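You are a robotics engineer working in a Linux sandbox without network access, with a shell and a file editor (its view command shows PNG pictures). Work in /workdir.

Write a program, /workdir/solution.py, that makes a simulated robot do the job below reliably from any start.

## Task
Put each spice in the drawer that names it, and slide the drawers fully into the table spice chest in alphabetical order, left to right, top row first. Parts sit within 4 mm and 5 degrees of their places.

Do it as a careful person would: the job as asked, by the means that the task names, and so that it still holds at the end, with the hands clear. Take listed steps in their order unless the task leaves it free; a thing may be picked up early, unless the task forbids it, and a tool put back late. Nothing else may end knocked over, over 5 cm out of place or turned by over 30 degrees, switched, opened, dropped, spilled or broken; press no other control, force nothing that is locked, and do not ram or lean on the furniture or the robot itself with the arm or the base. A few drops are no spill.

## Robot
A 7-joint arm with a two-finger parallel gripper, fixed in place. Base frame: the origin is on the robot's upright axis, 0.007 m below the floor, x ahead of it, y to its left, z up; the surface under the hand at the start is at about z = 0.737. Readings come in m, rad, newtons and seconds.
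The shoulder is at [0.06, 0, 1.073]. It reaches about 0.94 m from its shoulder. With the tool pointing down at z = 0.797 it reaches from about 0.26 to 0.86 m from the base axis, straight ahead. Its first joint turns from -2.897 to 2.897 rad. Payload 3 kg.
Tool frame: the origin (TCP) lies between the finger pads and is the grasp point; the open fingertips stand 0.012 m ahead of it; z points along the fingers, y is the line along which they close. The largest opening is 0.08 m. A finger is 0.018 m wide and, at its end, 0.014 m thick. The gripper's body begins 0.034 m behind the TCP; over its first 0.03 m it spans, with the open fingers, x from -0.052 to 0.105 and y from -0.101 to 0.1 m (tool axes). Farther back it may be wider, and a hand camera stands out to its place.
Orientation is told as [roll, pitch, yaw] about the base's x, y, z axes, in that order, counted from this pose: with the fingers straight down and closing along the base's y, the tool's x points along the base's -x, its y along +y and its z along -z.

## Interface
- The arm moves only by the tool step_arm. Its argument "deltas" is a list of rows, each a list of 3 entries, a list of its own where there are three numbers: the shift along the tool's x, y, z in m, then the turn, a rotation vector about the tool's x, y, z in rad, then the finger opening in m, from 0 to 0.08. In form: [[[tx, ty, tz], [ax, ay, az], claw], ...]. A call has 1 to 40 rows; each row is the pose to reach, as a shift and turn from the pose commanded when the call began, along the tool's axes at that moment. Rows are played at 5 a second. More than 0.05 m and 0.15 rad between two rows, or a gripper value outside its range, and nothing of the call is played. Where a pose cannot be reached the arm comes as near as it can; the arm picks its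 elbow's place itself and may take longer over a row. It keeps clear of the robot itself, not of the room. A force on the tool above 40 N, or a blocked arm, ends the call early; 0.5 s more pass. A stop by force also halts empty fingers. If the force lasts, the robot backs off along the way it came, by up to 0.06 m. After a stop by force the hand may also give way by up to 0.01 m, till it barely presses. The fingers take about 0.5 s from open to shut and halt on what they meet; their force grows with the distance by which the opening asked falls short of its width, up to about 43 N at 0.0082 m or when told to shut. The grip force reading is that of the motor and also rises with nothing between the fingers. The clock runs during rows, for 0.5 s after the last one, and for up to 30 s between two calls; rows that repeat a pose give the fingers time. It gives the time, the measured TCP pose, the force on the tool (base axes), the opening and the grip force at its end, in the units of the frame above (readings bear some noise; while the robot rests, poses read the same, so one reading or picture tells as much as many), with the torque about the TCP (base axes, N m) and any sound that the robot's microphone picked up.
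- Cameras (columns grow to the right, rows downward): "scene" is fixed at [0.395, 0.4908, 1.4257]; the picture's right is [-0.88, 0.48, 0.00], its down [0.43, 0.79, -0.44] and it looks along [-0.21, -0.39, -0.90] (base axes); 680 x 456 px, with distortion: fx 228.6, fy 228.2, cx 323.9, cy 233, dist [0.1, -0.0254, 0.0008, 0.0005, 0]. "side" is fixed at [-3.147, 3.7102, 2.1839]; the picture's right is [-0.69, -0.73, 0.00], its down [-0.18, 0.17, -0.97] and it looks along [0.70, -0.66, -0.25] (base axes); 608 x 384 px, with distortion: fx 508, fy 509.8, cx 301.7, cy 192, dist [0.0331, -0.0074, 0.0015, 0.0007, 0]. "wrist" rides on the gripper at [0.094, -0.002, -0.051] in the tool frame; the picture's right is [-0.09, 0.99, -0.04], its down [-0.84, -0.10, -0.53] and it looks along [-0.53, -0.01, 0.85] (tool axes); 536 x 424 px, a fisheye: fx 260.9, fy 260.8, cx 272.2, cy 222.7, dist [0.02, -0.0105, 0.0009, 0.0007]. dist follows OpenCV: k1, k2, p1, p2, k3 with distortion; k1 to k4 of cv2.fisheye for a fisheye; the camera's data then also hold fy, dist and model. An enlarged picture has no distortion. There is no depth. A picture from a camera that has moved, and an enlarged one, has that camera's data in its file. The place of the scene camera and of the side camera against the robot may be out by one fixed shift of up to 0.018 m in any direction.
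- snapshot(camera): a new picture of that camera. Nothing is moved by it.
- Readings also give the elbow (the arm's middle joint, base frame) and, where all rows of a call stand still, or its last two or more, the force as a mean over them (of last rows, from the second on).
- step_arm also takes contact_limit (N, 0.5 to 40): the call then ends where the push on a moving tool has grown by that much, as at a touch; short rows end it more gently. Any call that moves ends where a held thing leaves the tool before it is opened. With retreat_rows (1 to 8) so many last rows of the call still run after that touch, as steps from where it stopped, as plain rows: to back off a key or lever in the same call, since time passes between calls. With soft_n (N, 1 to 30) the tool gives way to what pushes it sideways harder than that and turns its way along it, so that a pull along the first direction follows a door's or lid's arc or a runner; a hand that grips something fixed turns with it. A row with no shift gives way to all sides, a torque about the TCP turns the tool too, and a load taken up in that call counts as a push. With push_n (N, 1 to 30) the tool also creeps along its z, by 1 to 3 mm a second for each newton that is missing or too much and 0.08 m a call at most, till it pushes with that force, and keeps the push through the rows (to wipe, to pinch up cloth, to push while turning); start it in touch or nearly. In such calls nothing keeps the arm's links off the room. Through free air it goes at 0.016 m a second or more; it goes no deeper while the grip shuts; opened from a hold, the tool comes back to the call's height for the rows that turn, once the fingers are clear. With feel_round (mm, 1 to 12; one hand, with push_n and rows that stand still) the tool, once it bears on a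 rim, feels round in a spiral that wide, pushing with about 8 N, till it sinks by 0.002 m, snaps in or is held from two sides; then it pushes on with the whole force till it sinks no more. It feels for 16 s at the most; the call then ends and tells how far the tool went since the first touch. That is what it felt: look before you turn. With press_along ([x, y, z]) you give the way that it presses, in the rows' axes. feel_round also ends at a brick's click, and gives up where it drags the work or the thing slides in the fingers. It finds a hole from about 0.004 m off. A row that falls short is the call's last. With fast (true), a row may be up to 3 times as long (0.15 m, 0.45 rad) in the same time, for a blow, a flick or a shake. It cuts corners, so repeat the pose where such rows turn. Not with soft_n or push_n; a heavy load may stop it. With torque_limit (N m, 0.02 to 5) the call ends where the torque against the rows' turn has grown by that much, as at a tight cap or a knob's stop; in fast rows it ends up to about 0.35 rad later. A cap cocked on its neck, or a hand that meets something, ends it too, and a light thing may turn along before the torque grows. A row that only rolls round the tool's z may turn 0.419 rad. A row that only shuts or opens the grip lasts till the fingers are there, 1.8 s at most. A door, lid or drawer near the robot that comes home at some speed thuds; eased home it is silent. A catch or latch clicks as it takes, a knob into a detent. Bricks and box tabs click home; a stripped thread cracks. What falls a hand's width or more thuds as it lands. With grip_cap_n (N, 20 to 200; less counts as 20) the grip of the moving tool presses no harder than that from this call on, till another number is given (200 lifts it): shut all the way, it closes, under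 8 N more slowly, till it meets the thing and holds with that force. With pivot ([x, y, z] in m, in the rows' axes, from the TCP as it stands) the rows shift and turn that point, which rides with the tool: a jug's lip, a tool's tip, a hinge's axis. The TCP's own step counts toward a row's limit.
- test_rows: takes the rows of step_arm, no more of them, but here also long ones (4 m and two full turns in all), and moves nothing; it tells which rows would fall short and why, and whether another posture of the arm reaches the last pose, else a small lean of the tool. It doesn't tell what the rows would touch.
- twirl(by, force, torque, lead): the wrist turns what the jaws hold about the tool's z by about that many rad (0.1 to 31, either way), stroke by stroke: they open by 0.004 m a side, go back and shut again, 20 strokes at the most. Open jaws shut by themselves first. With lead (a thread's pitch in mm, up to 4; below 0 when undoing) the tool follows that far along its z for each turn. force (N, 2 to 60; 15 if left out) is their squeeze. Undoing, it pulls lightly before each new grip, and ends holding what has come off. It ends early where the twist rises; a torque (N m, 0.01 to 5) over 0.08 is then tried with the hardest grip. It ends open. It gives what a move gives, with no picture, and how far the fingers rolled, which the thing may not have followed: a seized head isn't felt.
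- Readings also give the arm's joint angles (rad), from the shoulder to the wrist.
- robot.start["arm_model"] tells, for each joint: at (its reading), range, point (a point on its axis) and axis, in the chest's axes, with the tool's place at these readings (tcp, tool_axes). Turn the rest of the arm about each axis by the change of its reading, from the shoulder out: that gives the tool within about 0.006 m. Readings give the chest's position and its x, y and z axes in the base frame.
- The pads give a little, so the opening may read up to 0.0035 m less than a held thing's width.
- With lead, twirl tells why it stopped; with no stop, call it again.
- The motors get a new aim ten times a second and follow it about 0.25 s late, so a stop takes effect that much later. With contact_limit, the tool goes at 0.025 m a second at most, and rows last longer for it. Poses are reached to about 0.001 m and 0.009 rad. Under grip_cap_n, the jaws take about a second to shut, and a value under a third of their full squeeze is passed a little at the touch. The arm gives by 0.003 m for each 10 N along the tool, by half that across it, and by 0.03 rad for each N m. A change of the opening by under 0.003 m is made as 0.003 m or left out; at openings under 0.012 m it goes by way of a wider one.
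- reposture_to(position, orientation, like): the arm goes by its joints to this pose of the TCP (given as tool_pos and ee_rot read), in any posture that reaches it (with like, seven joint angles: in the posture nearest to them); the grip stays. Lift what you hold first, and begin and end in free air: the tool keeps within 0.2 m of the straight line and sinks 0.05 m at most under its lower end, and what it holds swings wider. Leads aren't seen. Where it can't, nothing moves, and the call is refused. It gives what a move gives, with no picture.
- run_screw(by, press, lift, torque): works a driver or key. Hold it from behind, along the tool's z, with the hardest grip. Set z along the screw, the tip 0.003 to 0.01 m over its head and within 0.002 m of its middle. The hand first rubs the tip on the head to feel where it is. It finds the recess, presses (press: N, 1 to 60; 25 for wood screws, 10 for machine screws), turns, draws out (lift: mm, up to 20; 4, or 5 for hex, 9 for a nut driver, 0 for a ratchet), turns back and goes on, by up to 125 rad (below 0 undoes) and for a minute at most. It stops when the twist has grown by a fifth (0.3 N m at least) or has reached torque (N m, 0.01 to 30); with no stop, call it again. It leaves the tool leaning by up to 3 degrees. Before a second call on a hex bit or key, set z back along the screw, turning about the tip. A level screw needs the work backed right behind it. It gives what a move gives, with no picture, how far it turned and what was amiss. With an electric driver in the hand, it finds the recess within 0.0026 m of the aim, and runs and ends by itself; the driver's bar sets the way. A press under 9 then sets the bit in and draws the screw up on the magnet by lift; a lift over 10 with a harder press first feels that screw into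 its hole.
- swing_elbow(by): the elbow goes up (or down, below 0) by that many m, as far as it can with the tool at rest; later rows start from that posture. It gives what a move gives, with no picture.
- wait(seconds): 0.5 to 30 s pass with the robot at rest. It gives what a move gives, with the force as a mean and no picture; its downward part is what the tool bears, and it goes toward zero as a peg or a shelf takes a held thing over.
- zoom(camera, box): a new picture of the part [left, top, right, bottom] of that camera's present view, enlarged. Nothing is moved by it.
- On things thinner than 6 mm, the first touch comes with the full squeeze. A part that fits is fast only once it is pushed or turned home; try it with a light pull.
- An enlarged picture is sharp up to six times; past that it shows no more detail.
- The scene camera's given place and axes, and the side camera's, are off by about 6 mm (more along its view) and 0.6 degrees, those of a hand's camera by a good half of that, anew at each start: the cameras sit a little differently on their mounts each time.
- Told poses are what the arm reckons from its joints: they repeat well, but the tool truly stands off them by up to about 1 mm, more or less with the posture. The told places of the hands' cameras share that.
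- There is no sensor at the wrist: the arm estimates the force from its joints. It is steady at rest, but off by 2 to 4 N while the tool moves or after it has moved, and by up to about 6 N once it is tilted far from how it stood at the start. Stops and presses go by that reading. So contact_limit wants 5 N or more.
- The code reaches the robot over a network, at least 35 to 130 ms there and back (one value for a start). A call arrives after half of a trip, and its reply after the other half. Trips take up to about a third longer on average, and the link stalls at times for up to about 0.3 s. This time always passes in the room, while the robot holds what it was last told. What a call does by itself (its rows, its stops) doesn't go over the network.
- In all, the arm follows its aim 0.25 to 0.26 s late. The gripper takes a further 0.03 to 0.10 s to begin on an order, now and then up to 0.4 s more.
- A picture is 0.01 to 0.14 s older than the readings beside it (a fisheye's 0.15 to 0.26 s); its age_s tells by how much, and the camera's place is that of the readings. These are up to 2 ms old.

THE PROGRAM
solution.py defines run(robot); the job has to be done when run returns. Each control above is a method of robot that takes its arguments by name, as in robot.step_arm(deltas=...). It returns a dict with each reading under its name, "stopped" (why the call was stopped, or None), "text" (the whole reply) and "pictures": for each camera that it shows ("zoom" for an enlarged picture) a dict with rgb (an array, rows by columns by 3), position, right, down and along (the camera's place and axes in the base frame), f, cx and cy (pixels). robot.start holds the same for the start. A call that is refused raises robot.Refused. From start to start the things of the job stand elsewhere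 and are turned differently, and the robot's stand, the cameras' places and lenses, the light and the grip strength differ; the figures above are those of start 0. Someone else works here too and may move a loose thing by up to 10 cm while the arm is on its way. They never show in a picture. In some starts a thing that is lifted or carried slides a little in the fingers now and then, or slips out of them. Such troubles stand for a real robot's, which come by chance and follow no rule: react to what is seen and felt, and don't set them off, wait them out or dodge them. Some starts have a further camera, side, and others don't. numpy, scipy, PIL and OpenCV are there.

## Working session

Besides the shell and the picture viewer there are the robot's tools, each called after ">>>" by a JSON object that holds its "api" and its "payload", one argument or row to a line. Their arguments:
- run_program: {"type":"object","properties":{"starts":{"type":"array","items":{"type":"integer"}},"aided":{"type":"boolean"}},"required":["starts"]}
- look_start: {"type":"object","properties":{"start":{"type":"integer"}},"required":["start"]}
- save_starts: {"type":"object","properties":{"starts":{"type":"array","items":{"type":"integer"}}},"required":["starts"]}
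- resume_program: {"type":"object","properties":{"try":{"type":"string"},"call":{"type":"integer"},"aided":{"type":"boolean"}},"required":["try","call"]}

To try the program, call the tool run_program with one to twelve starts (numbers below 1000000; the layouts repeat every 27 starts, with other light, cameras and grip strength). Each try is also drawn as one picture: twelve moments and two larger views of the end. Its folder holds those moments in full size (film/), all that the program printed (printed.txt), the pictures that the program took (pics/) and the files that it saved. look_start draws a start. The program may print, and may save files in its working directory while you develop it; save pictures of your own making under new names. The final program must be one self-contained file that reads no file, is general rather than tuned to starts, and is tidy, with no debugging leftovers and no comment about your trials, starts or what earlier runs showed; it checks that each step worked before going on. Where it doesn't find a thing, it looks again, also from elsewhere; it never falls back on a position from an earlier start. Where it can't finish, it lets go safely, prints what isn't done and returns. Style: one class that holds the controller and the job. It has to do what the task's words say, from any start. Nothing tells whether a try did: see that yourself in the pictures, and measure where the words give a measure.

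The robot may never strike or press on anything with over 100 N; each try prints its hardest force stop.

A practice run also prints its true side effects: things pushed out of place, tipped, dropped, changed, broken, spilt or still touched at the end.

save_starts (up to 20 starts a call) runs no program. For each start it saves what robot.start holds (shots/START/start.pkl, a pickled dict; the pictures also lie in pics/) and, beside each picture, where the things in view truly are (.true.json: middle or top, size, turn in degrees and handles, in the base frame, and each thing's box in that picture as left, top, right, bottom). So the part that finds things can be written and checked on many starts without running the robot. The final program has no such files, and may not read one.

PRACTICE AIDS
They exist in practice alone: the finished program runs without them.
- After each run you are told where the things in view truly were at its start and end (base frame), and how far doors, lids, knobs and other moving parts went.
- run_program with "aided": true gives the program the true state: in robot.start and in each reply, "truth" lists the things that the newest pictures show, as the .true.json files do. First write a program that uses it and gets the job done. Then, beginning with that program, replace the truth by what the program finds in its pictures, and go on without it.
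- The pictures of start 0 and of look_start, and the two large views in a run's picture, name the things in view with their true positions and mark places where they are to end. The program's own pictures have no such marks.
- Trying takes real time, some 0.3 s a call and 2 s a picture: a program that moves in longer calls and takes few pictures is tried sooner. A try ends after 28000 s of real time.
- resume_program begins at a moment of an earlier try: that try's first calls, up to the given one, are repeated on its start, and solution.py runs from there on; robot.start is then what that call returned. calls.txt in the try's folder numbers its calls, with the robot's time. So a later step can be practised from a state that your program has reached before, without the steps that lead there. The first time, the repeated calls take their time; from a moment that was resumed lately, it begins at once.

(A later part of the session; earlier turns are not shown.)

View /workdir/view/a.png

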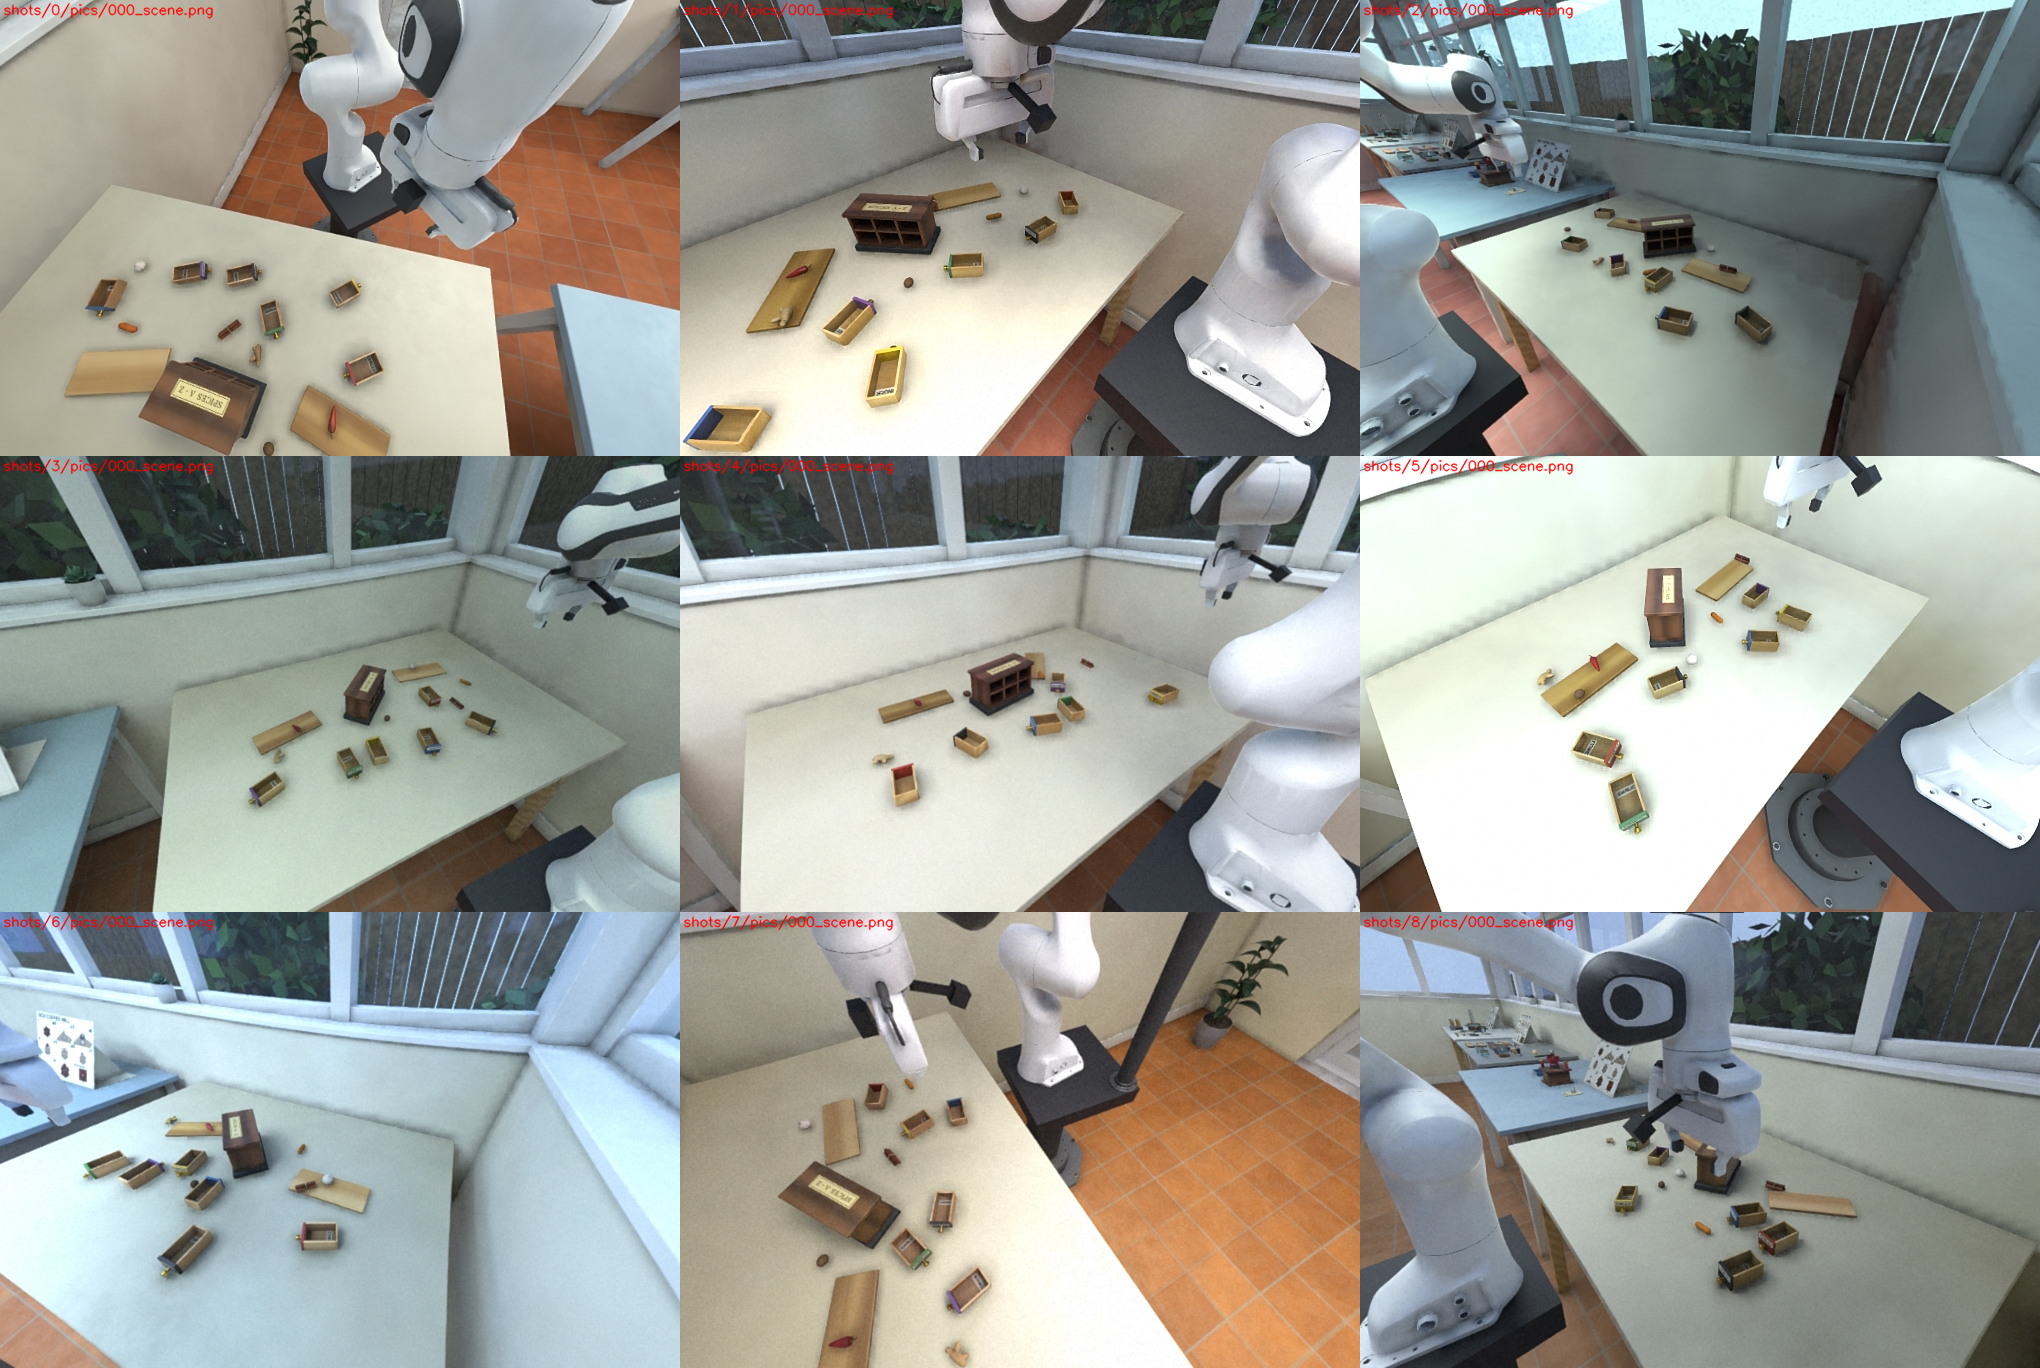

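View /workdir/view/b.png

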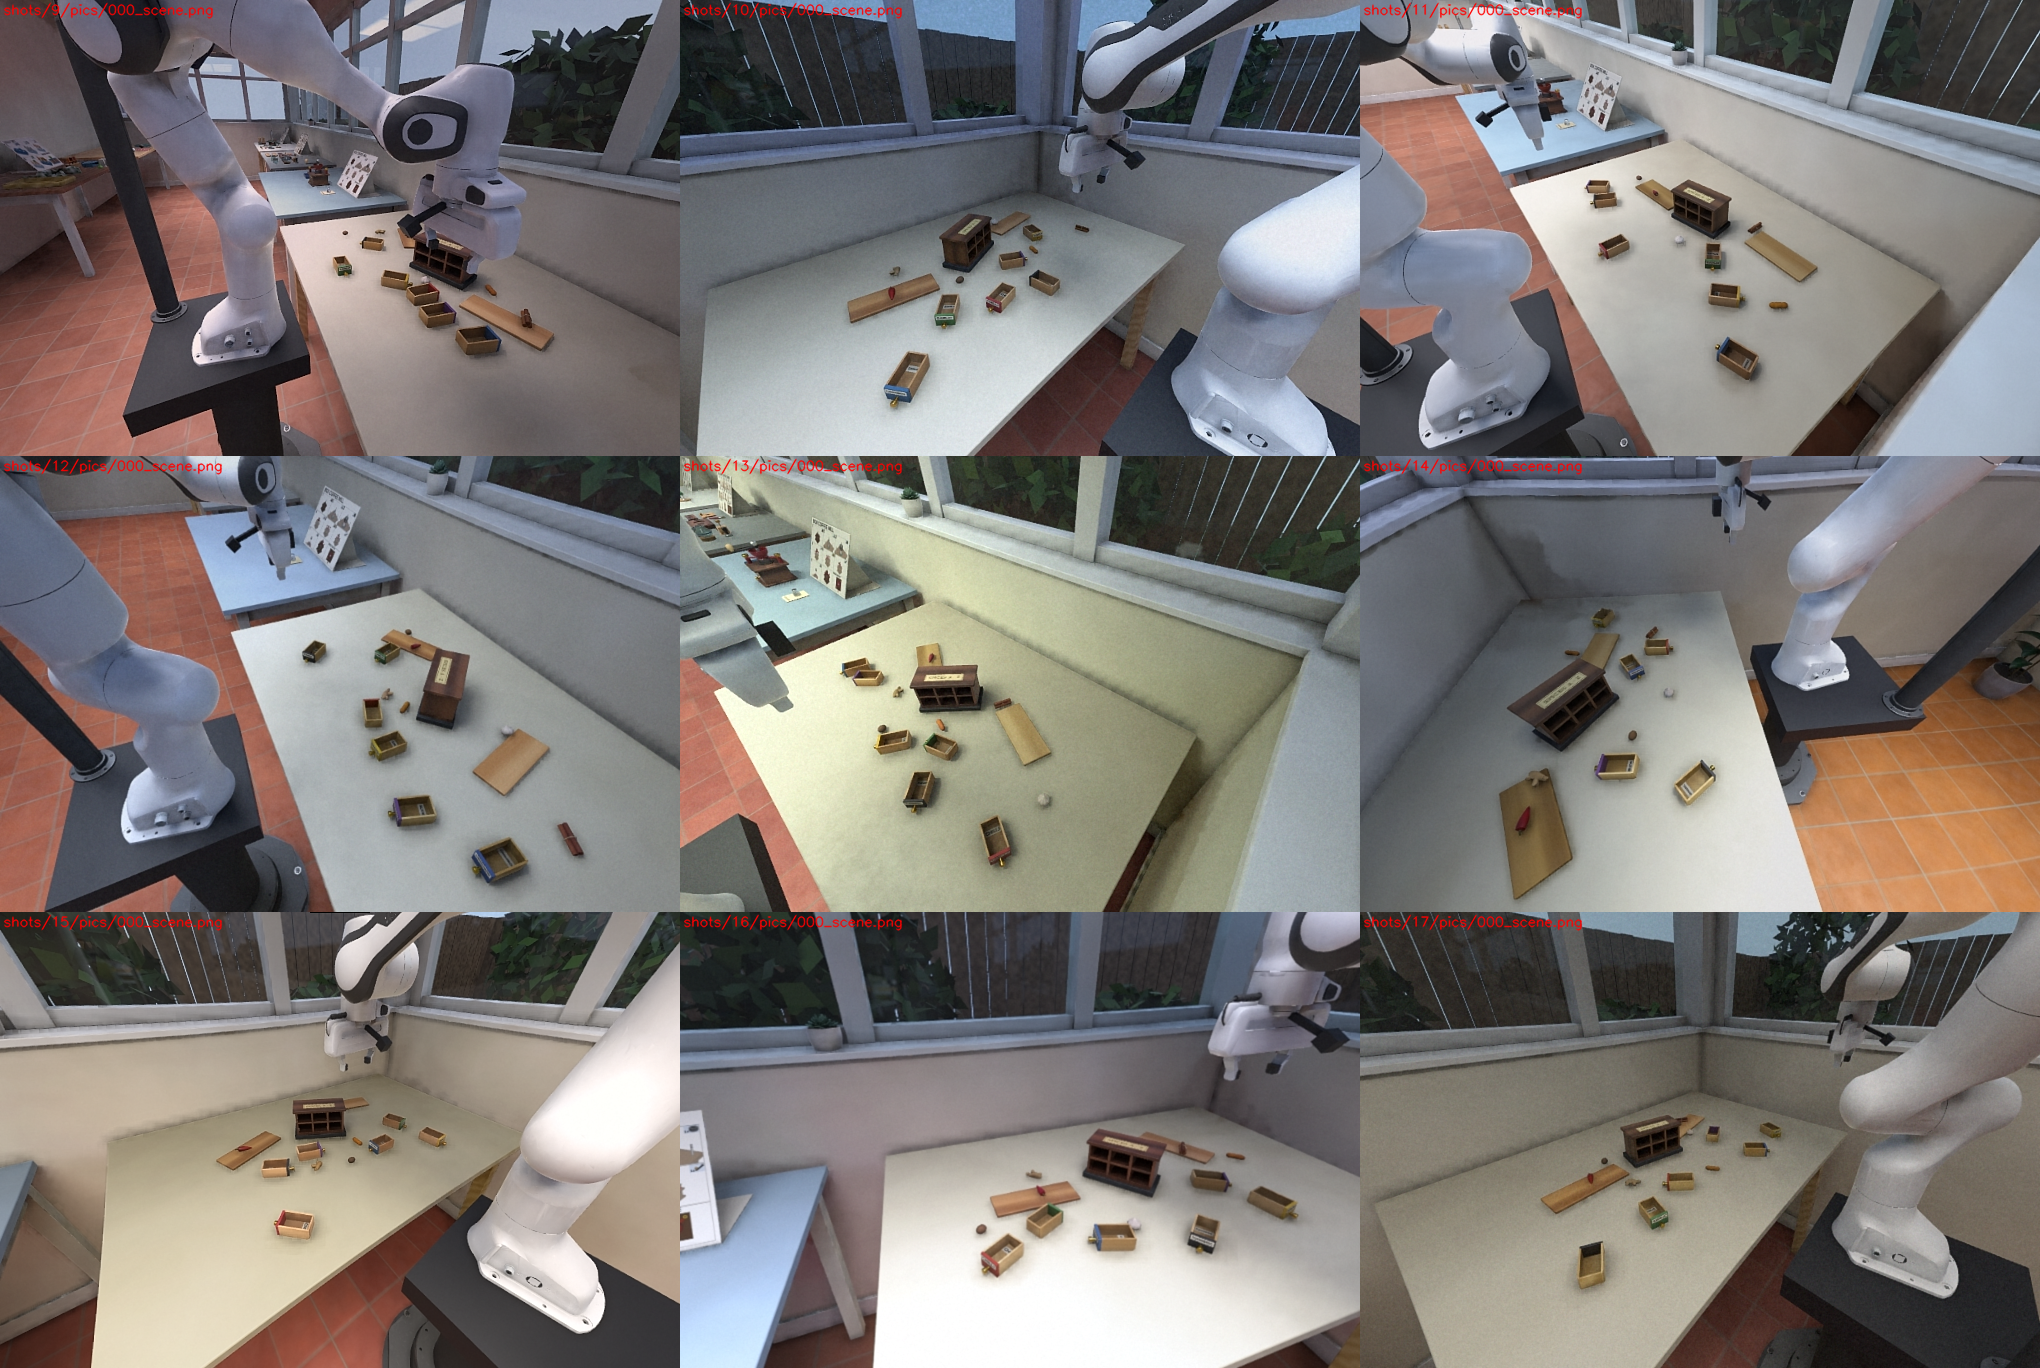

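View /workdir/view/c.png

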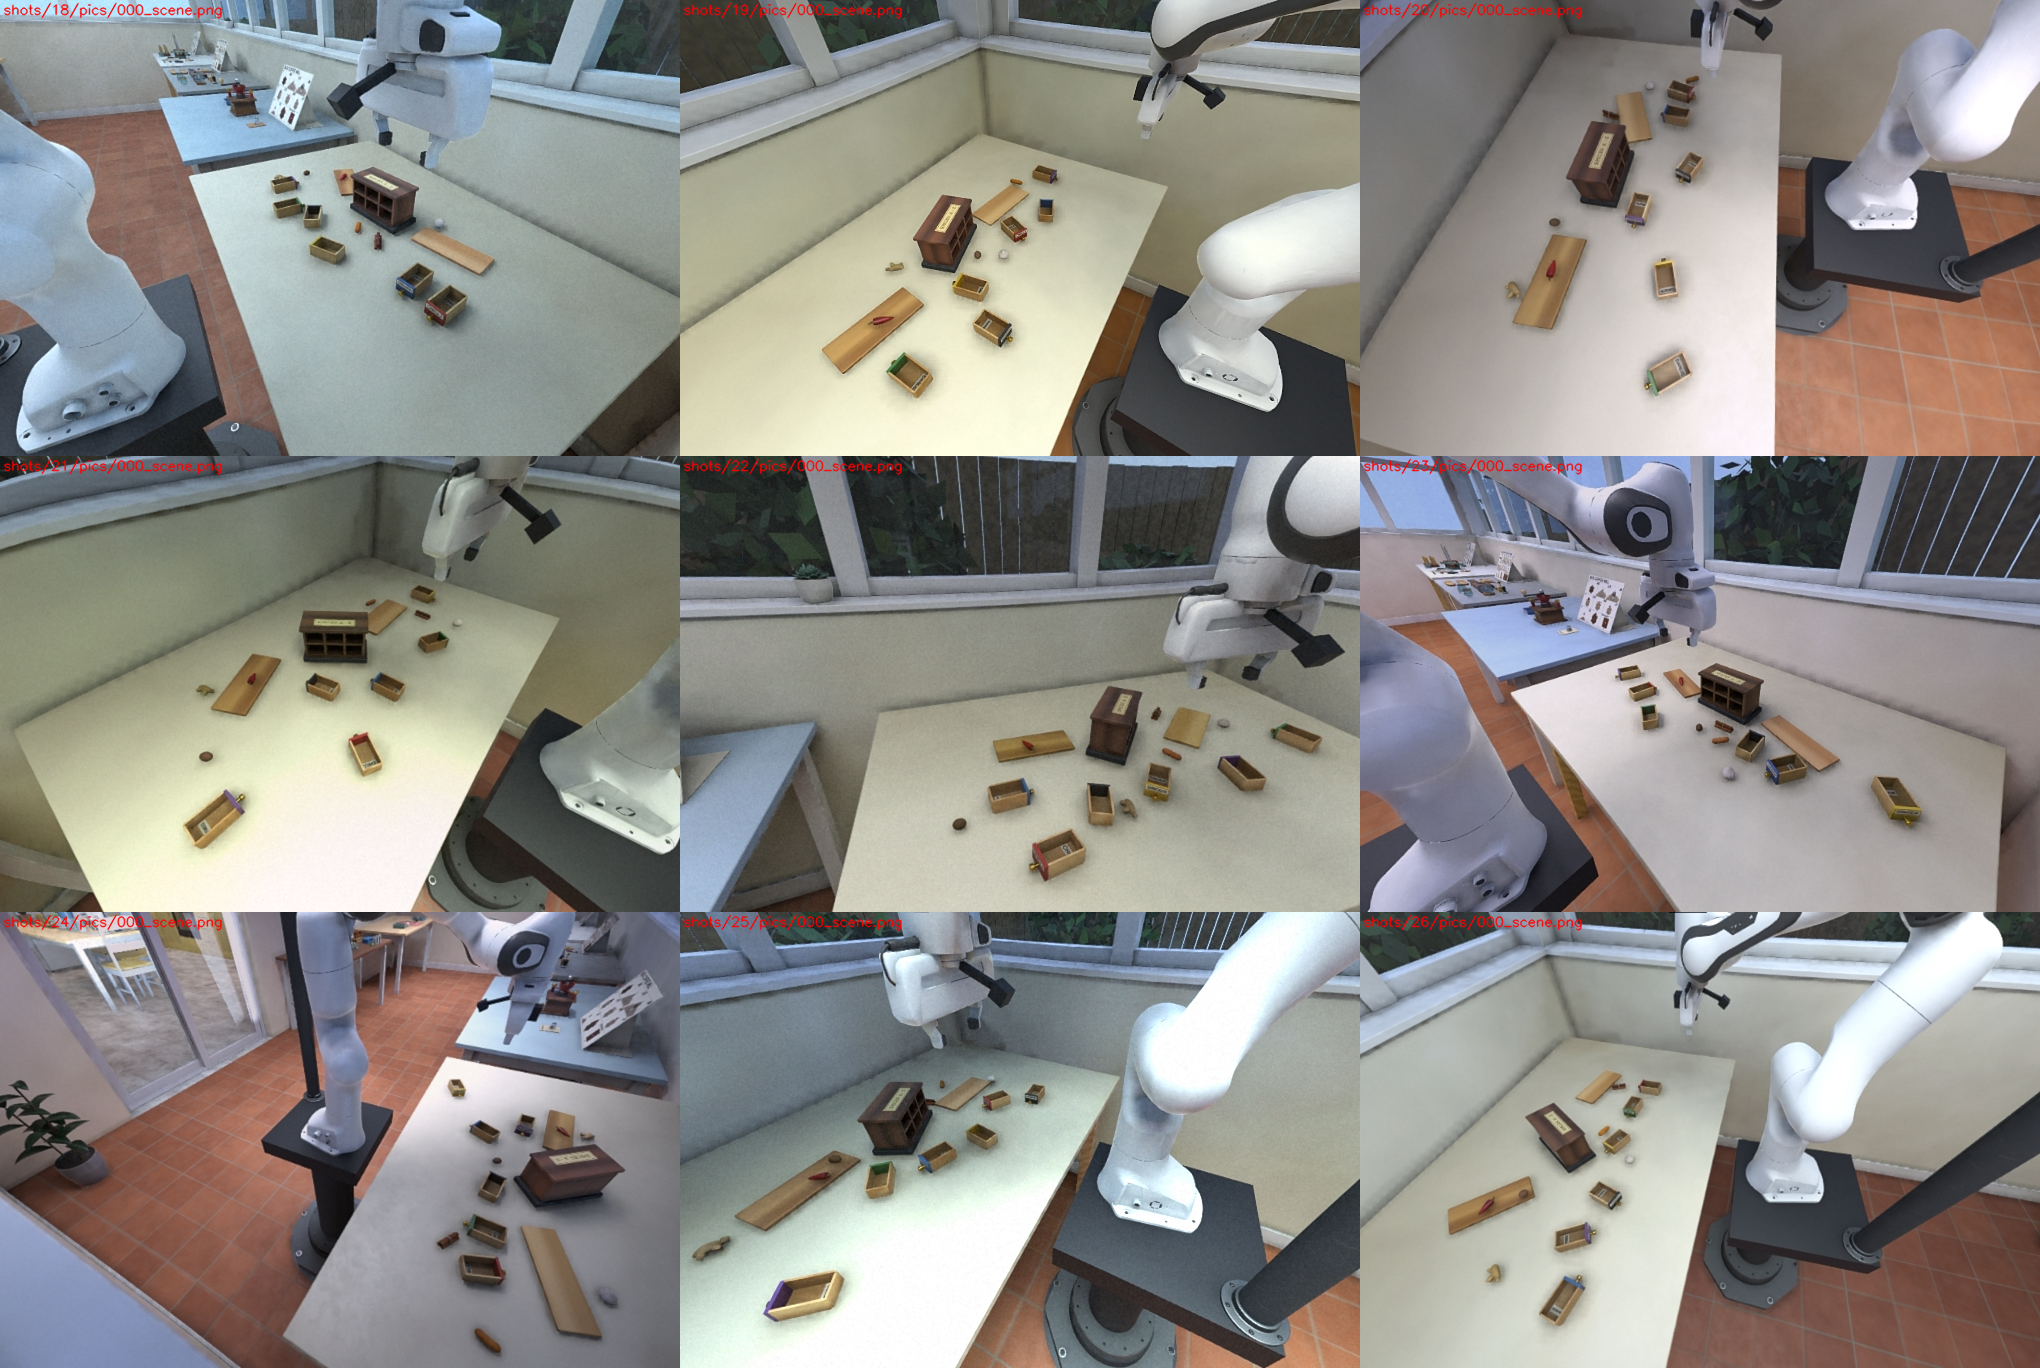

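View /workdir/runs/002_start1/pics/000_scene.png

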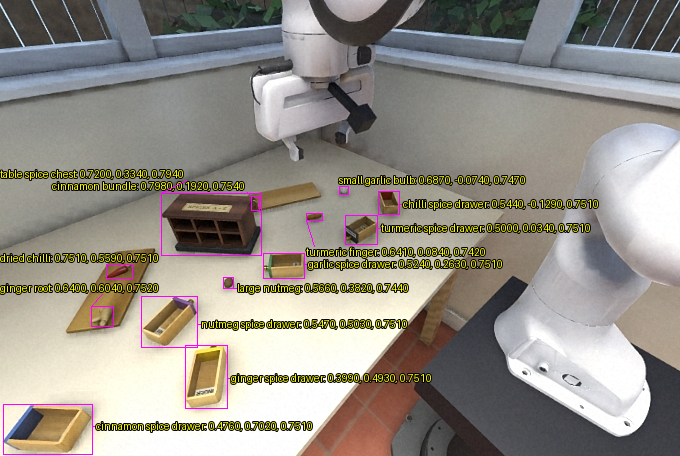

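```bash
cd /workdir; cat > dev/stats.py <<'E'
import json,pickle,glob,numpy as np
def truth(s):
    T={}
    for f in glob.glob(f'/workdir/shots/{s}/pics/*.true.json'):
        for t in json.load(open(f))['things']: T[t['name']]=t
    return T
if __name__=='__main__':
  names=set()
  for s in range(40):
    T=truth(s); d=pickle.load(open(f'shots/{s}/start.pkl','rb')); names|=set(T)
    c=T.get('table spice chest'); w=d['pictures']['wrist']
    rs=[np.hypot(t['centre'][0]-.06,t['centre'][1]) for t in T.values()]
    az=[np.degrees(np.arctan2(t['centre'][1],t['centre'][0]-.06)) for t in T.values()]
    cs=''
    if c:
        a=np.degrees(np.arctan2(c['centre'][1],c['centre'][0]-.06))
        cs=f"{c['centre']} {c['size']} yaw {c['yaw']} r {np.hypot(c['centre'][0]-.06,c['centre'][1]):.2f} az {a:.0f}"
    print(s,len(T),'tcp',np.round(d['tool_pos'],2),round(d['ee_rot'][2],2),'sh',round(d['chest position'][2],3),'tab',min(t['foot_top_z'][0] for t in T.values()),f'r {min(rs):.2f}-{max(rs):.2f} az {min(az):.0f}..{max(az):.0f}',cs)
  print(names)
  for s in range(0,40,3):
    d=pickle.load(open(f'shots/{s}/start.pkl','rb'));w=d['pictures']['wrist']
    print(s,w['rgb'].shape,w['f'],w['cx'],w['cy'],w['model'],np.round(w['position']-d['tool_pos'],3),w['along'],w['right'], d['pictures']['scene']['f'], d['pictures']['scene']['position'])
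E
python3 dev/stats.py
```

```text
0 12 tcp [0.17 0.38 1.09] 0.0 sh 1.073 tab 0.737 r 0.45-0.80 az 2..63 
1 13 tcp [0.44 0.21 1.07] -0.0 sh 1.073 tab 0.734 r 0.44-0.89 az -15..59 [0.72, 0.334, 0.794] [0.19, 0.097, 0.119] yaw -135.0 r 0.74 az 27
2 12 tcp [0.42 0.28 1.06] 0.0 sh 1.073 tab 0.733 r 0.46-0.83 az -45..36 
3 12 tcp [ 0.46 -0.2   1.13] 0.0 sh 1.073 tab 0.734 r 0.44-0.82 az -22..50 
4 11 tcp [ 0.32 -0.38  1.05] -0.0 sh 1.073 tab 0.722 r 0.46-0.82 az -50..36 
5 14 tcp [ 0.52 -0.01  1.05] 0.0 sh 1.073 tab 0.737 r 0.44-0.88 az -16..59 [0.731, 0.181, 0.797] [0.193, 0.098, 0.121] yaw -36.0 r 0.69 az 15
6 13 tcp [0.44 0.16 1.01] 0.0 sh 1.073 tab 0.727 r 0.33-0.83 az -39..37 [0.702, -0.014, 0.79] [0.202, 0.103, 0.127] yaw -139.0 r 0.64 az -1
7 13 tcp [0.41 0.23 1.12] 0.0 sh 1.073 tab 0.732 r 0.32-0.85 az -13..54 [0.679, 0.274, 0.792] [0.192, 0.098, 0.121] yaw -50.0 r 0.68 az 24
8 12 tcp [ 0.34 -0.3   1.05] 0.0 sh 1.073 tab 0.731 r 0.36-0.82 az -37..43 
9 13 tcp [ 0.4  -0.28  1.04] 0.0 sh 1.073 tab 0.736 r 0.38-0.79 az -26..48 
10 12 tcp [ 0.41 -0.05  1.07] 0.0 sh 1.073 tab 0.723 r 0.45-0.88 az -35..44 
11 12 tcp [0.26 0.43 1.08] 0.0 sh 1.073 tab 0.721 r 0.42-0.86 az -26..61 
12 12 tcp [0.37 0.36 1.07] 0.0 sh 1.073 tab 0.723 r 0.45-0.87 az -36..45 
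13 12 tcp [0.38 0.01 1.12] 0.0 sh 1.073 tab 0.722 r 0.40-0.80 az -32..48 
14 12 tcp [ 0.23 -0.31  1.02] 0.0 sh 1.073 tab 0.734 r 0.40-0.86 az -29..42 
15 13 tcp [ 0.55 -0.    1.05] 0.0 sh 1.073 tab 0.723 r 0.45-0.85 az -39..42 [0.738, 0.004, 0.785] [0.197, 0.1, 0.124] yaw -123.0 r 0.68 az 0
16 13 tcp [0.48 0.07 1.11] 0.0 sh 1.073 tab 0.727 r 0.41-0.84 az -24..48 [0.725, 0.119, 0.788] [0.197, 0.1, 0.124] yaw -140.0 r 0.68 az 10
17 12 tcp [ 0.28 -0.32  1.07] 0.0 sh 1.073 tab 0.721 r 0.45-0.82 az -42..46 
18 12 tcp [ 0.49 -0.17  1.12] 0.0 sh 1.073 tab 0.722 r 0.44-0.84 az -20..52 
19 12 tcp [ 0.31 -0.25  1.1 ] 0.0 sh 1.073 tab 0.721 r 0.45-0.78 az -36..37 
20 14 tcp [ 0.47 -0.13  1.01] 0.0 sh 1.073 tab 0.73 r 0.45-0.88 az -39..51 [0.731, 0.04, 0.791] [0.192, 0.098, 0.121] yaw -89.0 r 0.67 az 3
21 13 tcp [0.42 0.05 1.07] 0.0 sh 1.073 tab 0.731 r 0.44-0.87 az -36..50 [0.695, 0.075, 0.79] [0.189, 0.097, 0.119] yaw -137.0 r 0.64 az 7
22 13 tcp [0.4  0.09 1.09] 0.0 sh 1.073 tab 0.738 r 0.46-0.78 az -39..43 [0.73, 0.029, 0.8] [0.199, 0.102, 0.125] yaw -43.0 r 0.67 az 2
23 12 tcp [ 0.47 -0.05  1.07] 0.0 sh 1.073 tab 0.732 r 0.45-0.79 az -41..38 [0.71, -0.027, 0.796] [0.201, 0.103, 0.126] yaw -90.0 r 0.65 az -2
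24 14 tcp [0.46 0.31 1.06] 0.0 sh 1.073 tab 0.728 r 0.45-0.82 az -38..57 [0.697, 0.073, 0.788] [0.193, 0.099, 0.121] yaw -144.0 r 0.64 az 7
25 13 tcp [0.4  0.11 1.09] -0.0 sh 1.073 tab 0.715 r 0.43-0.83 az -36..45 [0.699, 0.057, 0.785] [0.194, 0.099, 0.122] yaw -64.0 r 0.64 az 5
26 12 tcp [ 0.36 -0.32  1.04] 0.0 sh 1.073 tab 0.735 r 0.44-0.81 az -35..43 
27 12 tcp [0.4 0.1 1.1] 0.0 sh 1.073 tab 0.737 r 0.45-0.80 az 2..63 
28 12 tcp [0.34 0.33 1.09] 0.0 sh 1.073 tab 0.734 r 0.44-0.89 az -15..59 
29 12 tcp [0.42 0.25 1.1 ] 0.0 sh 1.073 tab 0.733 r 0.46-0.83 az -45..36 
30 12 tcp [ 0.43 -0.17  1.03] 0.0 sh 1.073 tab 0.734 r 0.44-0.82 az -22..50 
31 11 tcp [0.4  0.2  1.05] 0.0 sh 1.073 tab 0.722 r 0.46-0.82 az -50..36 
32 12 tcp [0.29 0.48 1.11] -0.0 sh 1.073 tab 0.737 r 0.44-0.88 az -17..59 
33 13 tcp [0.43 0.07 1.02] 0.0 sh 1.073 tab 0.727 r 0.33-0.83 az -39..37 [0.702, -0.013, 0.79] [0.202, 0.103, 0.127] yaw -139.0 r 0.64 az -1
34 13 tcp [ 0.49 -0.02  1.09] 0.0 sh 1.073 tab 0.732 r 0.32-0.85 az -13..54 
35 12 tcp [ 0.37 -0.24  1.03] 0.0 sh 1.073 tab 0.731 r 0.36-0.82 az -37..43 
36 12 tcp [ 0.41 -0.09  1.12] -0.0 sh 1.073 tab 0.736 r 0.38-0.79 az -26..48 
37 12 tcp [ 0.49 -0.16  1.09] 0.0 sh 1.073 tab 0.723 r 0.45-0.88 az -35..44 
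38 11 tcp [ 0.46 -0.11  1.08] 0.0 sh 1.073 tab 0.721 r 0.42-0.86 az -26..61 
39 12 tcp [ 0.36 -0.26  1.12] 0.0 sh 1.073 tab 0.723 r 0.45-0.87 az -36..45 
{'turmeric finger', 'large nutmeg', 'chilli spice drawer', 'cinnamon bundle', 'table spice chest', 'ginger root', 'cinnamon spice drawer', 'beech spice board', 'turmeric spice drawer', 'nutmeg spice drawer', 'small garlic bulb', 'dried chilli', 'garlic spice drawer', 'oak spice board', 'ginger spice drawer'}
0 (424, 536, 3) 260.9 272.2 222.7 fisheye [-0.095 -0.002  0.051] [ 0.5328 -0.0165 -0.8461] [0.0922 0.995  0.0386] 228.6 [0.395  0.4908 1.4257]
3 (424, 536, 3) 238.2 268.1 218.8 fisheye [-0.095 -0.003  0.052] [ 5.296e-01  4.000e-04 -8.483e-01] [0.0128 0.9999 0.0084] 275.9 [0.0675 0.4931 1.4296]
6 (424, 536, 3) 241.3 264.6 216.9 fisheye [-0.094  0.004  0.052] [ 0.5816 -0.0082 -0.8134] [-0.0582  0.997  -0.0516] 225.6 [ 0.2379 -0.4938  1.2627]
9 (424, 536, 3) 238.4 260.0 220.9 fisheye [-0.091 -0.003  0.052] [ 0.5874 -0.0118 -0.8091] [ 0.0174  0.9998 -0.0019] 276.9 [ 0.0582 -0.6297  1.2768]
12 (424, 536, 3) 249.0 265.5 214.0 fisheye [-0.088 -0.003  0.048] [ 0.5565  0.0051 -0.8309] [-0.0837  0.9952 -0.05  ] 325.4 [ 0.2264 -0.484   1.4212]
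15 (424, 536, 3) 237.2 255.9 214.3 fisheye [-0.091 -0.004  0.048] [ 0.4991  0.0594 -0.8645] [-1.190e-01  9.929e-01 -5.000e-04] 245.5 [0.0648 0.4872 1.2594]
18 (424, 536, 3) 246.6 279.0 209.9 fisheye [-0.09   0.     0.048] [ 0.538   0.0199 -0.8428] [0.0112 0.9995 0.0307] 301.7 [ 0.2305 -0.4837  1.2736]
21 (424, 536, 3) 246.8 273.0 210.0 fisheye [-0.093 -0.004  0.051] [ 0.4991 -0.0583 -0.8647] [ 0.0873  0.9961 -0.0167] 254.5 [0.2308 0.4886 1.2628]
24 (424, 536, 3) 234.6 261.7 209.8 fisheye [-0.085 -0.003  0.048] [ 0.619   0.0547 -0.7835] [-0.0598  0.998   0.0224] 284.1 [ 0.3927 -0.6341  1.4216]
27 (424, 536, 3) 249.2 276.2 207.6 fisheye [-0.092  0.003  0.049] [ 0.4963 -0.0297 -0.8676] [0.0759 0.9971 0.0092] 262.3 [0.0599 0.4916 1.4271]
30 (424, 536, 3) 242.3 272.6 211.4 fisheye [-0.088 -0.005  0.05 ] [ 0.6268 -0.0028 -0.7791] [-0.0084  0.9999 -0.0102] 290.8 [0.4086 0.491  1.424 ]
33 (424, 536, 3) 235.2 254.3 213.4 fisheye [-0.085 -0.001  0.049] [ 0.5822 -0.0185 -0.8128] [-0.0304  0.9985 -0.0444] 283.8 [ 0.2273 -0.6321  1.4233]
36 (424, 536, 3) 258.1 254.4 218.9 fisheye [-0.091 -0.005  0.051] [ 0.5776 -0.0555 -0.8144] [-0.0308  0.9955 -0.0897] 300.9 [ 0.4115 -0.6334  1.4335]
39 (424, 536, 3) 241.5 274.0 208.1 fisheye [-0.092  0.003  0.052] [ 0.5381 -0.0693 -0.8401] [ 0.0625  0.9972 -0.0422] 254.0 [ 0.4095 -0.4853  1.2615]
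```

```bash
cd /workdir; cat > dev/base0.py <<'E'
import pickle, time
import numpy as np, cv2
from scipy.spatial.transform import Rotation as Rot
DOWN=np.diag([-1.,1,-1])
def rz(a): return Rot.from_euler('z',a).as_matrix()
def ry(a): return Rot.from_euler('y',a).as_matrix()
class B:
    def __init__(s,robot):
        s.robot=robot; s.note(robot.start); s.grip=0.08; s.n=0; s.truth={}
        s.tr(robot.start)
    def tr(s,r):
        t=r.get('truth')
        if t:
            if isinstance(t,dict): t=t.get('things',[])
            for x in t: s.truth[x['name']]=x
    def note(s,r):
        s.last=r; s.p=np.array(r['tool_pos']); s.R=Rot.from_euler('xyz',r['ee_rot']).as_matrix()@DOWN; s.q=np.array(r['joint angles'])
    def rows(s,p,R,g,step=0.04,turn=0.12,hold=1):
        d=s.R.T@(p-s.p); w=Rot.from_matrix(s.R.T@R).as_rotvec()
        n=max(1,int(np.ceil(max(np.linalg.norm(d)/step,np.linalg.norm(w)/turn))))
        return [[list(d*k),list(w*k),g] for k in list(np.arange(1,n+1)/n)+[1]*hold]
    def move(s,p,R=None,g=None,step=0.04,hold=1,**kw):
        R=s.R if R is None else R
        if g is not None: s.grip=g
        r=s.robot.step_arm(deltas=s.rows(np.array(p),R,s.grip,step,hold=hold),**kw); s.note(r)
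        print('move',np.round(p,4),'->',s.p,'F',r['contact_force'],'T',r['torque'],'op',r['opening'],r['gripper_force'],r['stopped'])
        return r
    def save(s,pic,tag):
        s.n+=1
        pickle.dump(dict(pic=pic,p=s.p,R=s.R,truth=dict(s.truth)),open(f'x{s.n:03d}_{tag}.pkl','wb'))
    def snap(s,cam,tag=''):
        r=s.robot.snapshot(camera=cam); s.tr(r); p=r['pictures'][cam]; s.save(p,cam+tag); return p
    def zoom(s,cam,box,tag=''):
        r=s.robot.zoom(camera=cam,box=[int(b) for b in box]); s.tr(r); p=r['pictures']['zoom']; s.save(p,'z'+cam+tag)
        print('zoom',box,r['text'],{a:(b if a!='rgb' else b.shape) for a,b in p.items()}); return p
def proj(c,P):
    P=np.atleast_2d(P)-c['position']; X=P@np.array([c['right'],c['down'],c['along']]).T
    x,y=X[:,0]/X[:,2],X[:,1]/X[:,2]; k=c.get('dist')
    if c.get('model')=='fisheye':
        r=np.hypot(X[:,0],X[:,1])+1e-12; t=np.arctan2(r,X[:,2]); td=t*(1+k[0]*t**2+k[1]*t**4+k[2]*t**6+k[3]*t**8); x,y=X[:,0]*td/r,X[:,1]*td/r
    elif k is not None:
        r2=x*x+y*y; m=1+k[0]*r2+k[1]*r2*r2+k[4]*r2**3
        x,y=x*m+2*k[2]*x*y+k[3]*(r2+2*x*x),y*m+k[2]*(r2+2*y*y)+2*k[3]*x*y
    return np.c_[c['f']*x+c['cx'],c.get('fy',c['f'])*y+c['cy']]
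E
cat dev/base0.py > solution.py; cat >> solution.py <<'E'
def run(robot):
    b=B(robot)
    print(robot.start['truth'])
    T=dict(b.truth)
    c=T['table spice chest']; C=np.array(c['centre']); yaw=np.radians(c['yaw'])
    sc=robot.start['pictures']['scene']
    u,v=proj(sc,C)[0]
    b.zoom('scene',[u-60,v-40,u+60,v+40])
    inward=yaw+np.pi/2
    d=np.array([np.cos(inward),np.sin(inward),0])
    R=rz(inward)@ry(-0.6)@DOWN
    r=b.move(C-d*0.14+[0,0,0.12],R)
    print(r['text'],r.keys(),r['pictures'].keys())
    w=b.snap('wrist'); u,v=proj(w,C)[0]
    b.zoom('wrist',[u-130,v-100,u+130,v+100])
    R=rz(inward)@ry(-0.3)@DOWN
    r=b.move(C-d*0.12+[0,0,0.05],R)
    w=b.snap('wrist'); u,v=proj(w,C)[0]
    b.zoom('wrist',[u-150,v-110,u+150,min(423,v+110)])
    b.move(b.p+[0,0,0.1])
    for n in ['nutmeg spice drawer','garlic spice drawer']:
        t=T[n]; P=np.array(t['centre'])
        for a in (np.radians(t['yaw'])%np.pi-np.pi*(t['yaw']%180>110),np.radians(t['yaw']+90)%np.pi-np.pi*((t['yaw']+90)%180>110)):
            b.move(P+[0,0,0.12],rz(a)@DOWN)
            b.move(P+[0,0,0.05])
            w=b.snap('wrist'); u,v=proj(w,P)[0]
            b.zoom('wrist',[u-110,v-110,u+110,v+110])
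            b.move(P+[0,0,0.12])
E
```

```text
(no output)
```

>>> {"api": "run_program", "payload": {
  "starts": [1],
  "aided": true
}}

```text
start 1: the program ran to its end; ended at 31 s after 28 calls; force stops 0; side effects: none; picture: runs/004_start1/film.png
truly, at the start (base frame, m): chilli spice drawer middle [0.544, -0.129, 0.751], turned 54.0 degrees; dried chilli middle [0.751, 0.559, 0.751], turned -7.0 degrees; cinnamon spice drawer middle [0.476, 0.702, 0.751], turned 136.0 degrees; cinnamon bundle middle [0.798, 0.192, 0.754], turned 70.0 degrees; garlic spice drawer middle [0.524, 0.263, 0.751], turned 144.0 degrees; small garlic bulb middle [0.687, -0.074, 0.747], turned -45.0 degrees; ginger spice drawer middle [0.399, 0.493, 0.751], turned 59.0 degrees; ginger root middle [0.64, 0.604, 0.752], turned 61.0 degrees; nutmeg spice drawer middle [0.547, 0.503, 0.751], turned 27.0 degrees; large nutmeg middle [0.566, 0.382, 0.744], turned 48.0 degrees; turmeric spice drawer middle [0.5, 0.034, 0.751], turned 180.0 degrees; turmeric finger middle [0.641, 0.084, 0.742], turned 159.0 degrees; table spice chest middle [0.72, 0.334, 0.794], turned -135.0 degrees
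truly, at the end (base frame, m): chilli spice drawer middle [0.544, -0.129, 0.751], turned 54.0 degrees; dried chilli middle [0.751, 0.559, 0.751], turned -7.0 degrees; cinnamon spice drawer middle [0.476, 0.702, 0.751], turned 136.0 degrees; cinnamon bundle middle [0.798, 0.192, 0.754], turned 70.0 degrees; garlic spice drawer middle [0.524, 0.263, 0.751], turned 144.0 degrees; small garlic bulb middle [0.687, -0.074, 0.747], turned -45.0 degrees; ginger spice drawer middle [0.399, 0.493, 0.751], turned 59.0 degrees; ginger root middle [0.64, 0.604, 0.752], turned 61.0 degrees; nutmeg spice drawer middle [0.547, 0.503, 0.751], turned 27.0 degrees; large nutmeg middle [0.566, 0.382, 0.744], turned 48.0 degrees; turmeric spice drawer middle [0.5, 0.034, 0.751], turned 180.0 degrees; turmeric finger middle [0.641, 0.084, 0.742], turned 159.0 degrees; table spice chest middle [0.72, 0.334, 0.794], turned -135.0 degrees; beech spice board middle [0.791, 0.088, 0.739], turned -108.0 degrees; oak spice board middle [0.725, 0.568, 0.739], turned -32.0 degrees
, 'along': array([ 0.4622,  0.176 , -0.8692]), 'f': 494.9, 'cx': 200.9, 'cy': 112.8, 'age_s': 0.189, 'rgb': (536, 536, 3)}
move [0.547 0.503 0.871] -> [0.5474 0.503  0.871 ] F [0.3, 1.9, -1.6] T [-0.1, 0.04, 0.02] op 0.08 0.0 None
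move [0.547 0.503 0.871] -> [0.547  0.5038 0.8712] F [0.8, 0.4, -0.1] T [0.11, 0.05, 0.1] op 0.08 0.0 None
move [0.547 0.503 0.801] -> [0.5465 0.5022 0.8009] F [1.2, 0.6, -1.2] T [0.09, 0.08, 0.18] op 0.08 0.0 None
zoom [np.float64(196.8679568265643), np.float64(154.13789144558143), np.float64(416.8679568265643), np.float64(374.13789144558143)] 1.94 times; it has an f, cx and cy of its own {'position': array([0.5001, 0.5848, 0.8541]), 'right': array([ 0.9275,  0.3737, -0.0103]), 'down': array([ 0.3305, -0.807 ,  0.4895]), 'along': array([ 0.1746, -0.4575, -0.872 ]), 'f': 495.4, 'cx': 198.4, 'cy': 115.2, 'age_s': 0.206, 'rgb': (536, 536, 3)}
move [0.547 0.503 0.871] -> [0.547  0.503  0.8718] F [-0.4, 2.2, 0.2] T [0.01, 0.0, 0.06] op 0.08 0.0 None
move [0.524 0.263 0.871] -> [0.5233 0.2621 0.8702] F [0.8, 1.6, 0.2] T [0.12, 0.02, 0.19] op 0.08 0.0 None
move [0.524 0.263 0.801] -> [0.5239 0.2637 0.8009] F [0.5, 0.7, 1.1] T [0.12, 0.25, -0.06] op 0.08 0.1 None
zoom [np.float64(194.1875456837264), np.float64(155.4441778529822), np.float64(414.1875456837264), np.float64(375.4441778529822)] 1.94 times; it has an f, cx and cy of its own {'position': array([0.4457, 0.3171, 0.8541]), 'right': array([ 0.6651,  0.7467, -0.0089]), 'down': array([ 0.654 , -0.5767,  0.4896]), 'along': array([ 0.3605, -0.3315, -0.8719]), 'f': 495.4, 'cx': 203.7, 'cy': 112.9, 'age_s': 0.19, 'rgb': (536, 536, 3)}
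move [0.524 0.263 0.871] -> [0.5241 0.2628 0.871 ] F [-1.4, 1.1, -0.6] T [0.03, -0.08, -0.01] op 0.08 0.0 None
move [0.524 0.263 0.871] -> [0.524  0.2637 0.8713] F [0.5, 1.6, 1.2] T [0.03, 0.17, 0.0] op 0.08 0.1 None
move [0.524 0.263 0.801] -> [0.5238 0.263  0.8006] F [2.3, 2.7, -0.5] T [-0.12, 0.21, -0.09] op 0.08 0.0 None
zoom [np.float64(196.14790972799597), np.float64(154.86907021515708), np.float64(416.14790972799597), np.float64(374.8690702151571)] 1.94 times; it has an f, cx and cy of its own {'position': array([0.4716, 0.1836, 0.8539]), 'right': array([-0.7524,  0.6587, -0.0068]), 'down': array([0.571 , 0.6574, 0.4918]), 'along': array([ 0.3284,  0.3662, -0.8707]), 'f': 495.4, 'cx': 198.4, 'cy': 115.2, 'age_s': 0.21, 'rgb': (536, 536, 3)}
move [0.524 0.263 0.871] -> [0.5241 0.2624 0.8712] F [0.9, 0.9, -0.4] T [0.19, 0.04, -0.02] op 0.08 0.2 None
```

```bash
cd /workdir; ls runs/004_start1 runs/004_start1/pics; cat runs/004_start1/calls.txt | head -12; sed -n 2,24p runs/004_start1/printed.txt | cut -c1-600; python3 dev/mont.py view/a.png 3 1 runs/004_start1/pics/*zoom*.png
```

```text
runs/004_start1:
calls.txt
film
film.png
pics
printed.txt
solution.py
x001_zscene.pkl
x002_wrist.pkl
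x003_zwrist.pkl
x004_wrist.pkl
x005_zwrist.pkl
x006_wrist.pkl
x007_zwrist.pkl
x008_wrist.pkl
x009_zwrist.pkl
x010_wrist.pkl
x011_zwrist.pkl
x012_wrist.pkl
x013_zwrist.pkl

runs/004_start1/pics:
000_scene.json
000_scene.png
000_side.json
000_side.png
000_wrist.json
000_wrist.png
001_zoom.json
001_zoom.png
003_wrist.json
003_wrist.png
004_zoom.json
004_zoom.png
007_wrist.json
007_wrist.png
008_zoom.json
008_zoom.png
013_wrist.json
013_wrist.png
014_zoom.json
014_zoom.png
019_wrist.json
019_wrist.png
020_zoom.json
020_zoom.png
025_wrist.json
025_wrist.png
026_zoom.json
026_zoom.png
031_wrist.json
031_wrist.png
032_zoom.json
032_zoom.png
1 0.1 s zoom
2 3.5 s step_arm
3 3.6 s snapshot
4 3.7 s zoom
5 5.9 s step_arm
6 6.0 s snapshot
7 6.1 s zoom
8 7.5 s step_arm
9 10.5 s step_arm
10 11.7 s step_arm
11 11.8 s snapshot
12 11.9 s zoom
zoom [np.float64(154.31572180204023), np.float64(182.42062177228368), np.float64(274.31572180204023), np.float64(262.42062177228365)] 5.71 times; it has an f, cx and cy of its own {'position': array([0.0642, 0.4879, 1.2695]), 'right': array([-0.6463, -0.7631,  0.    ]), 'down': array([-0.4756,  0.4028, -0.782 ]), 'along': array([ 0.5967, -0.5054, -0.6232]), 'f': 1707.0, 'cx': 1020.1, 'cy': 234.5, 'age_s': 0.048, 'rgb': (455, 680, 3)}
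move [0.621 0.433 0.914] -> [0.621  0.4325 0.914 ] F [1.1, 2.7, -0.1] T [-0.07, 0.1, 0.06] op 0.08 0.0 None
time: 3.5
tool_pos: [0.621, 0.4325, 0.914]
ee_rot: [0.0, -0.602, -0.785]
contact_force: [1.1, 2.7, -0.1]
torque: [-0.07, 0.1, 0.06]
opening: 0.08
gripper_force: 0.0
joint angles: [0.714, 0.686, 0.089, 1.52, -0.766, 1.082, 1.991]
elbow: [0.255, 0.178, 1.265]
joints allow a turn about the tool's z of: [0.175, -5.76]
chest position: [-0.0, 0.0001, 1.0729]
chest axes: [[1.0, 0.0, 0.0], [0.0, 1.0, 0.0], [0.0, 0.0, 1.0]] dict_keys(['stopped', 'text', 'time', 'tool_pos', 'ee_rot', 'contact_force', 'torque', 'opening', 'gripper_force', 'joint angles', 'elbow', "joints allow a turn about the tool's z of", 'chest position', 'chest axes', 'truth', 'pictures']) dict_keys([])
zoom [np.float64(168.62595393442416), np.float64(115.51462106202669), np.float64(428.62595393442416), np.float64(315.51462106202666)] 1.77 times; it has an f, cx and cy of its own {'position': array([0.5416, 0.5062, 0.904 ]), 'right': array([0.7599, 0.6482, 0.049 ]), 'down': array([ 0.2533, -0.3646,  0.8961]), 'along': array([ 0.5986, -0.6686, -0.4413]), 'f': 452.7, 'cx': 226.3, 'cy': 248.5, 'age_s': 0.189, 'rgb': (536, 536, 3)}
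move [0.6351 0.4189 0.844 ] -> [0.6342 0.4198 0.8442] F [1.4, 1.4, -2.0] T [0.06, 0.19, 0.16] op 0.08 0.1 None
zoom [np.float64(156.46569099295976), np.float64(210.68451557085717), np.float64(456.46569099295976), 423] 1.14 times; it has an f, cx and cy of its own {'position': array([0.556 , 0.4921, 0.8668]), 'right': array([0.7666, 0.6417, 0.0216]), 'down': array([ 0.4288, -0.5367,  0.7267]), 'along': array([ 0.478 , -0.5478, -0.6866]), 'f': 290.5, 'cx': 206.6, 'cy': 62.4, 'age_s': 0.204, 'rgb': (536, 536, 3)}
move [0.6342 0.4198 0.9442] -> [0.6344 0.4197 0.9439] F [-0.6, 1.6, -0.9] T [0.07, 0.06, 0.01] op 0.08 0.1 None
move [0.547 0.503 0.871] -> [0.5477 0.5028 0.8709] F [0.4, 0.3, 0.0] T [0.12, 0.1, 0.02] op 0.08 0.0 None
move [0.547 0.503 0.801] -> [0.5463 0.503  0.8009] F [0.9, 0.8, 0.3] T [0.05, 0.21, 0.0] op 0.08 0.1 None
zoom [np.float64(195.10041230922434), np.float64(155.19652255484567), np.float64(415.10041230922434), np.float64(375.19652255484567)] 1.94 times; it has an f, cx and cy of its own {'position': array([0.4633, 0.4567, 0.8539]), 'right': array([-0.3666,  0.9304, -0.0066]), 'down': array([0.8075, 0.3217, 0.4945]), 'along': array([ 0.4622,  0.176 , -0.8692]), 'f': 494.9, 'cx': 200.9, 'cy': 112.8, 'age_s': 0.189, 'rgb': (536, 536, 3)}
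move [0.547 0.503 0.871] -> [0.5474 0.503  0.871 ] F [0.3, 1.9, -1.6] T [-0.1, 0.04, 0.02] op 0.08 0.0 None
move [0.547 0.503 0.871] -> [0.547  0.5038 0.8712] F [0.8, 0.4, -0.1] T [0.11, 0.05, 0.1] op 0.08 0.0 None
```

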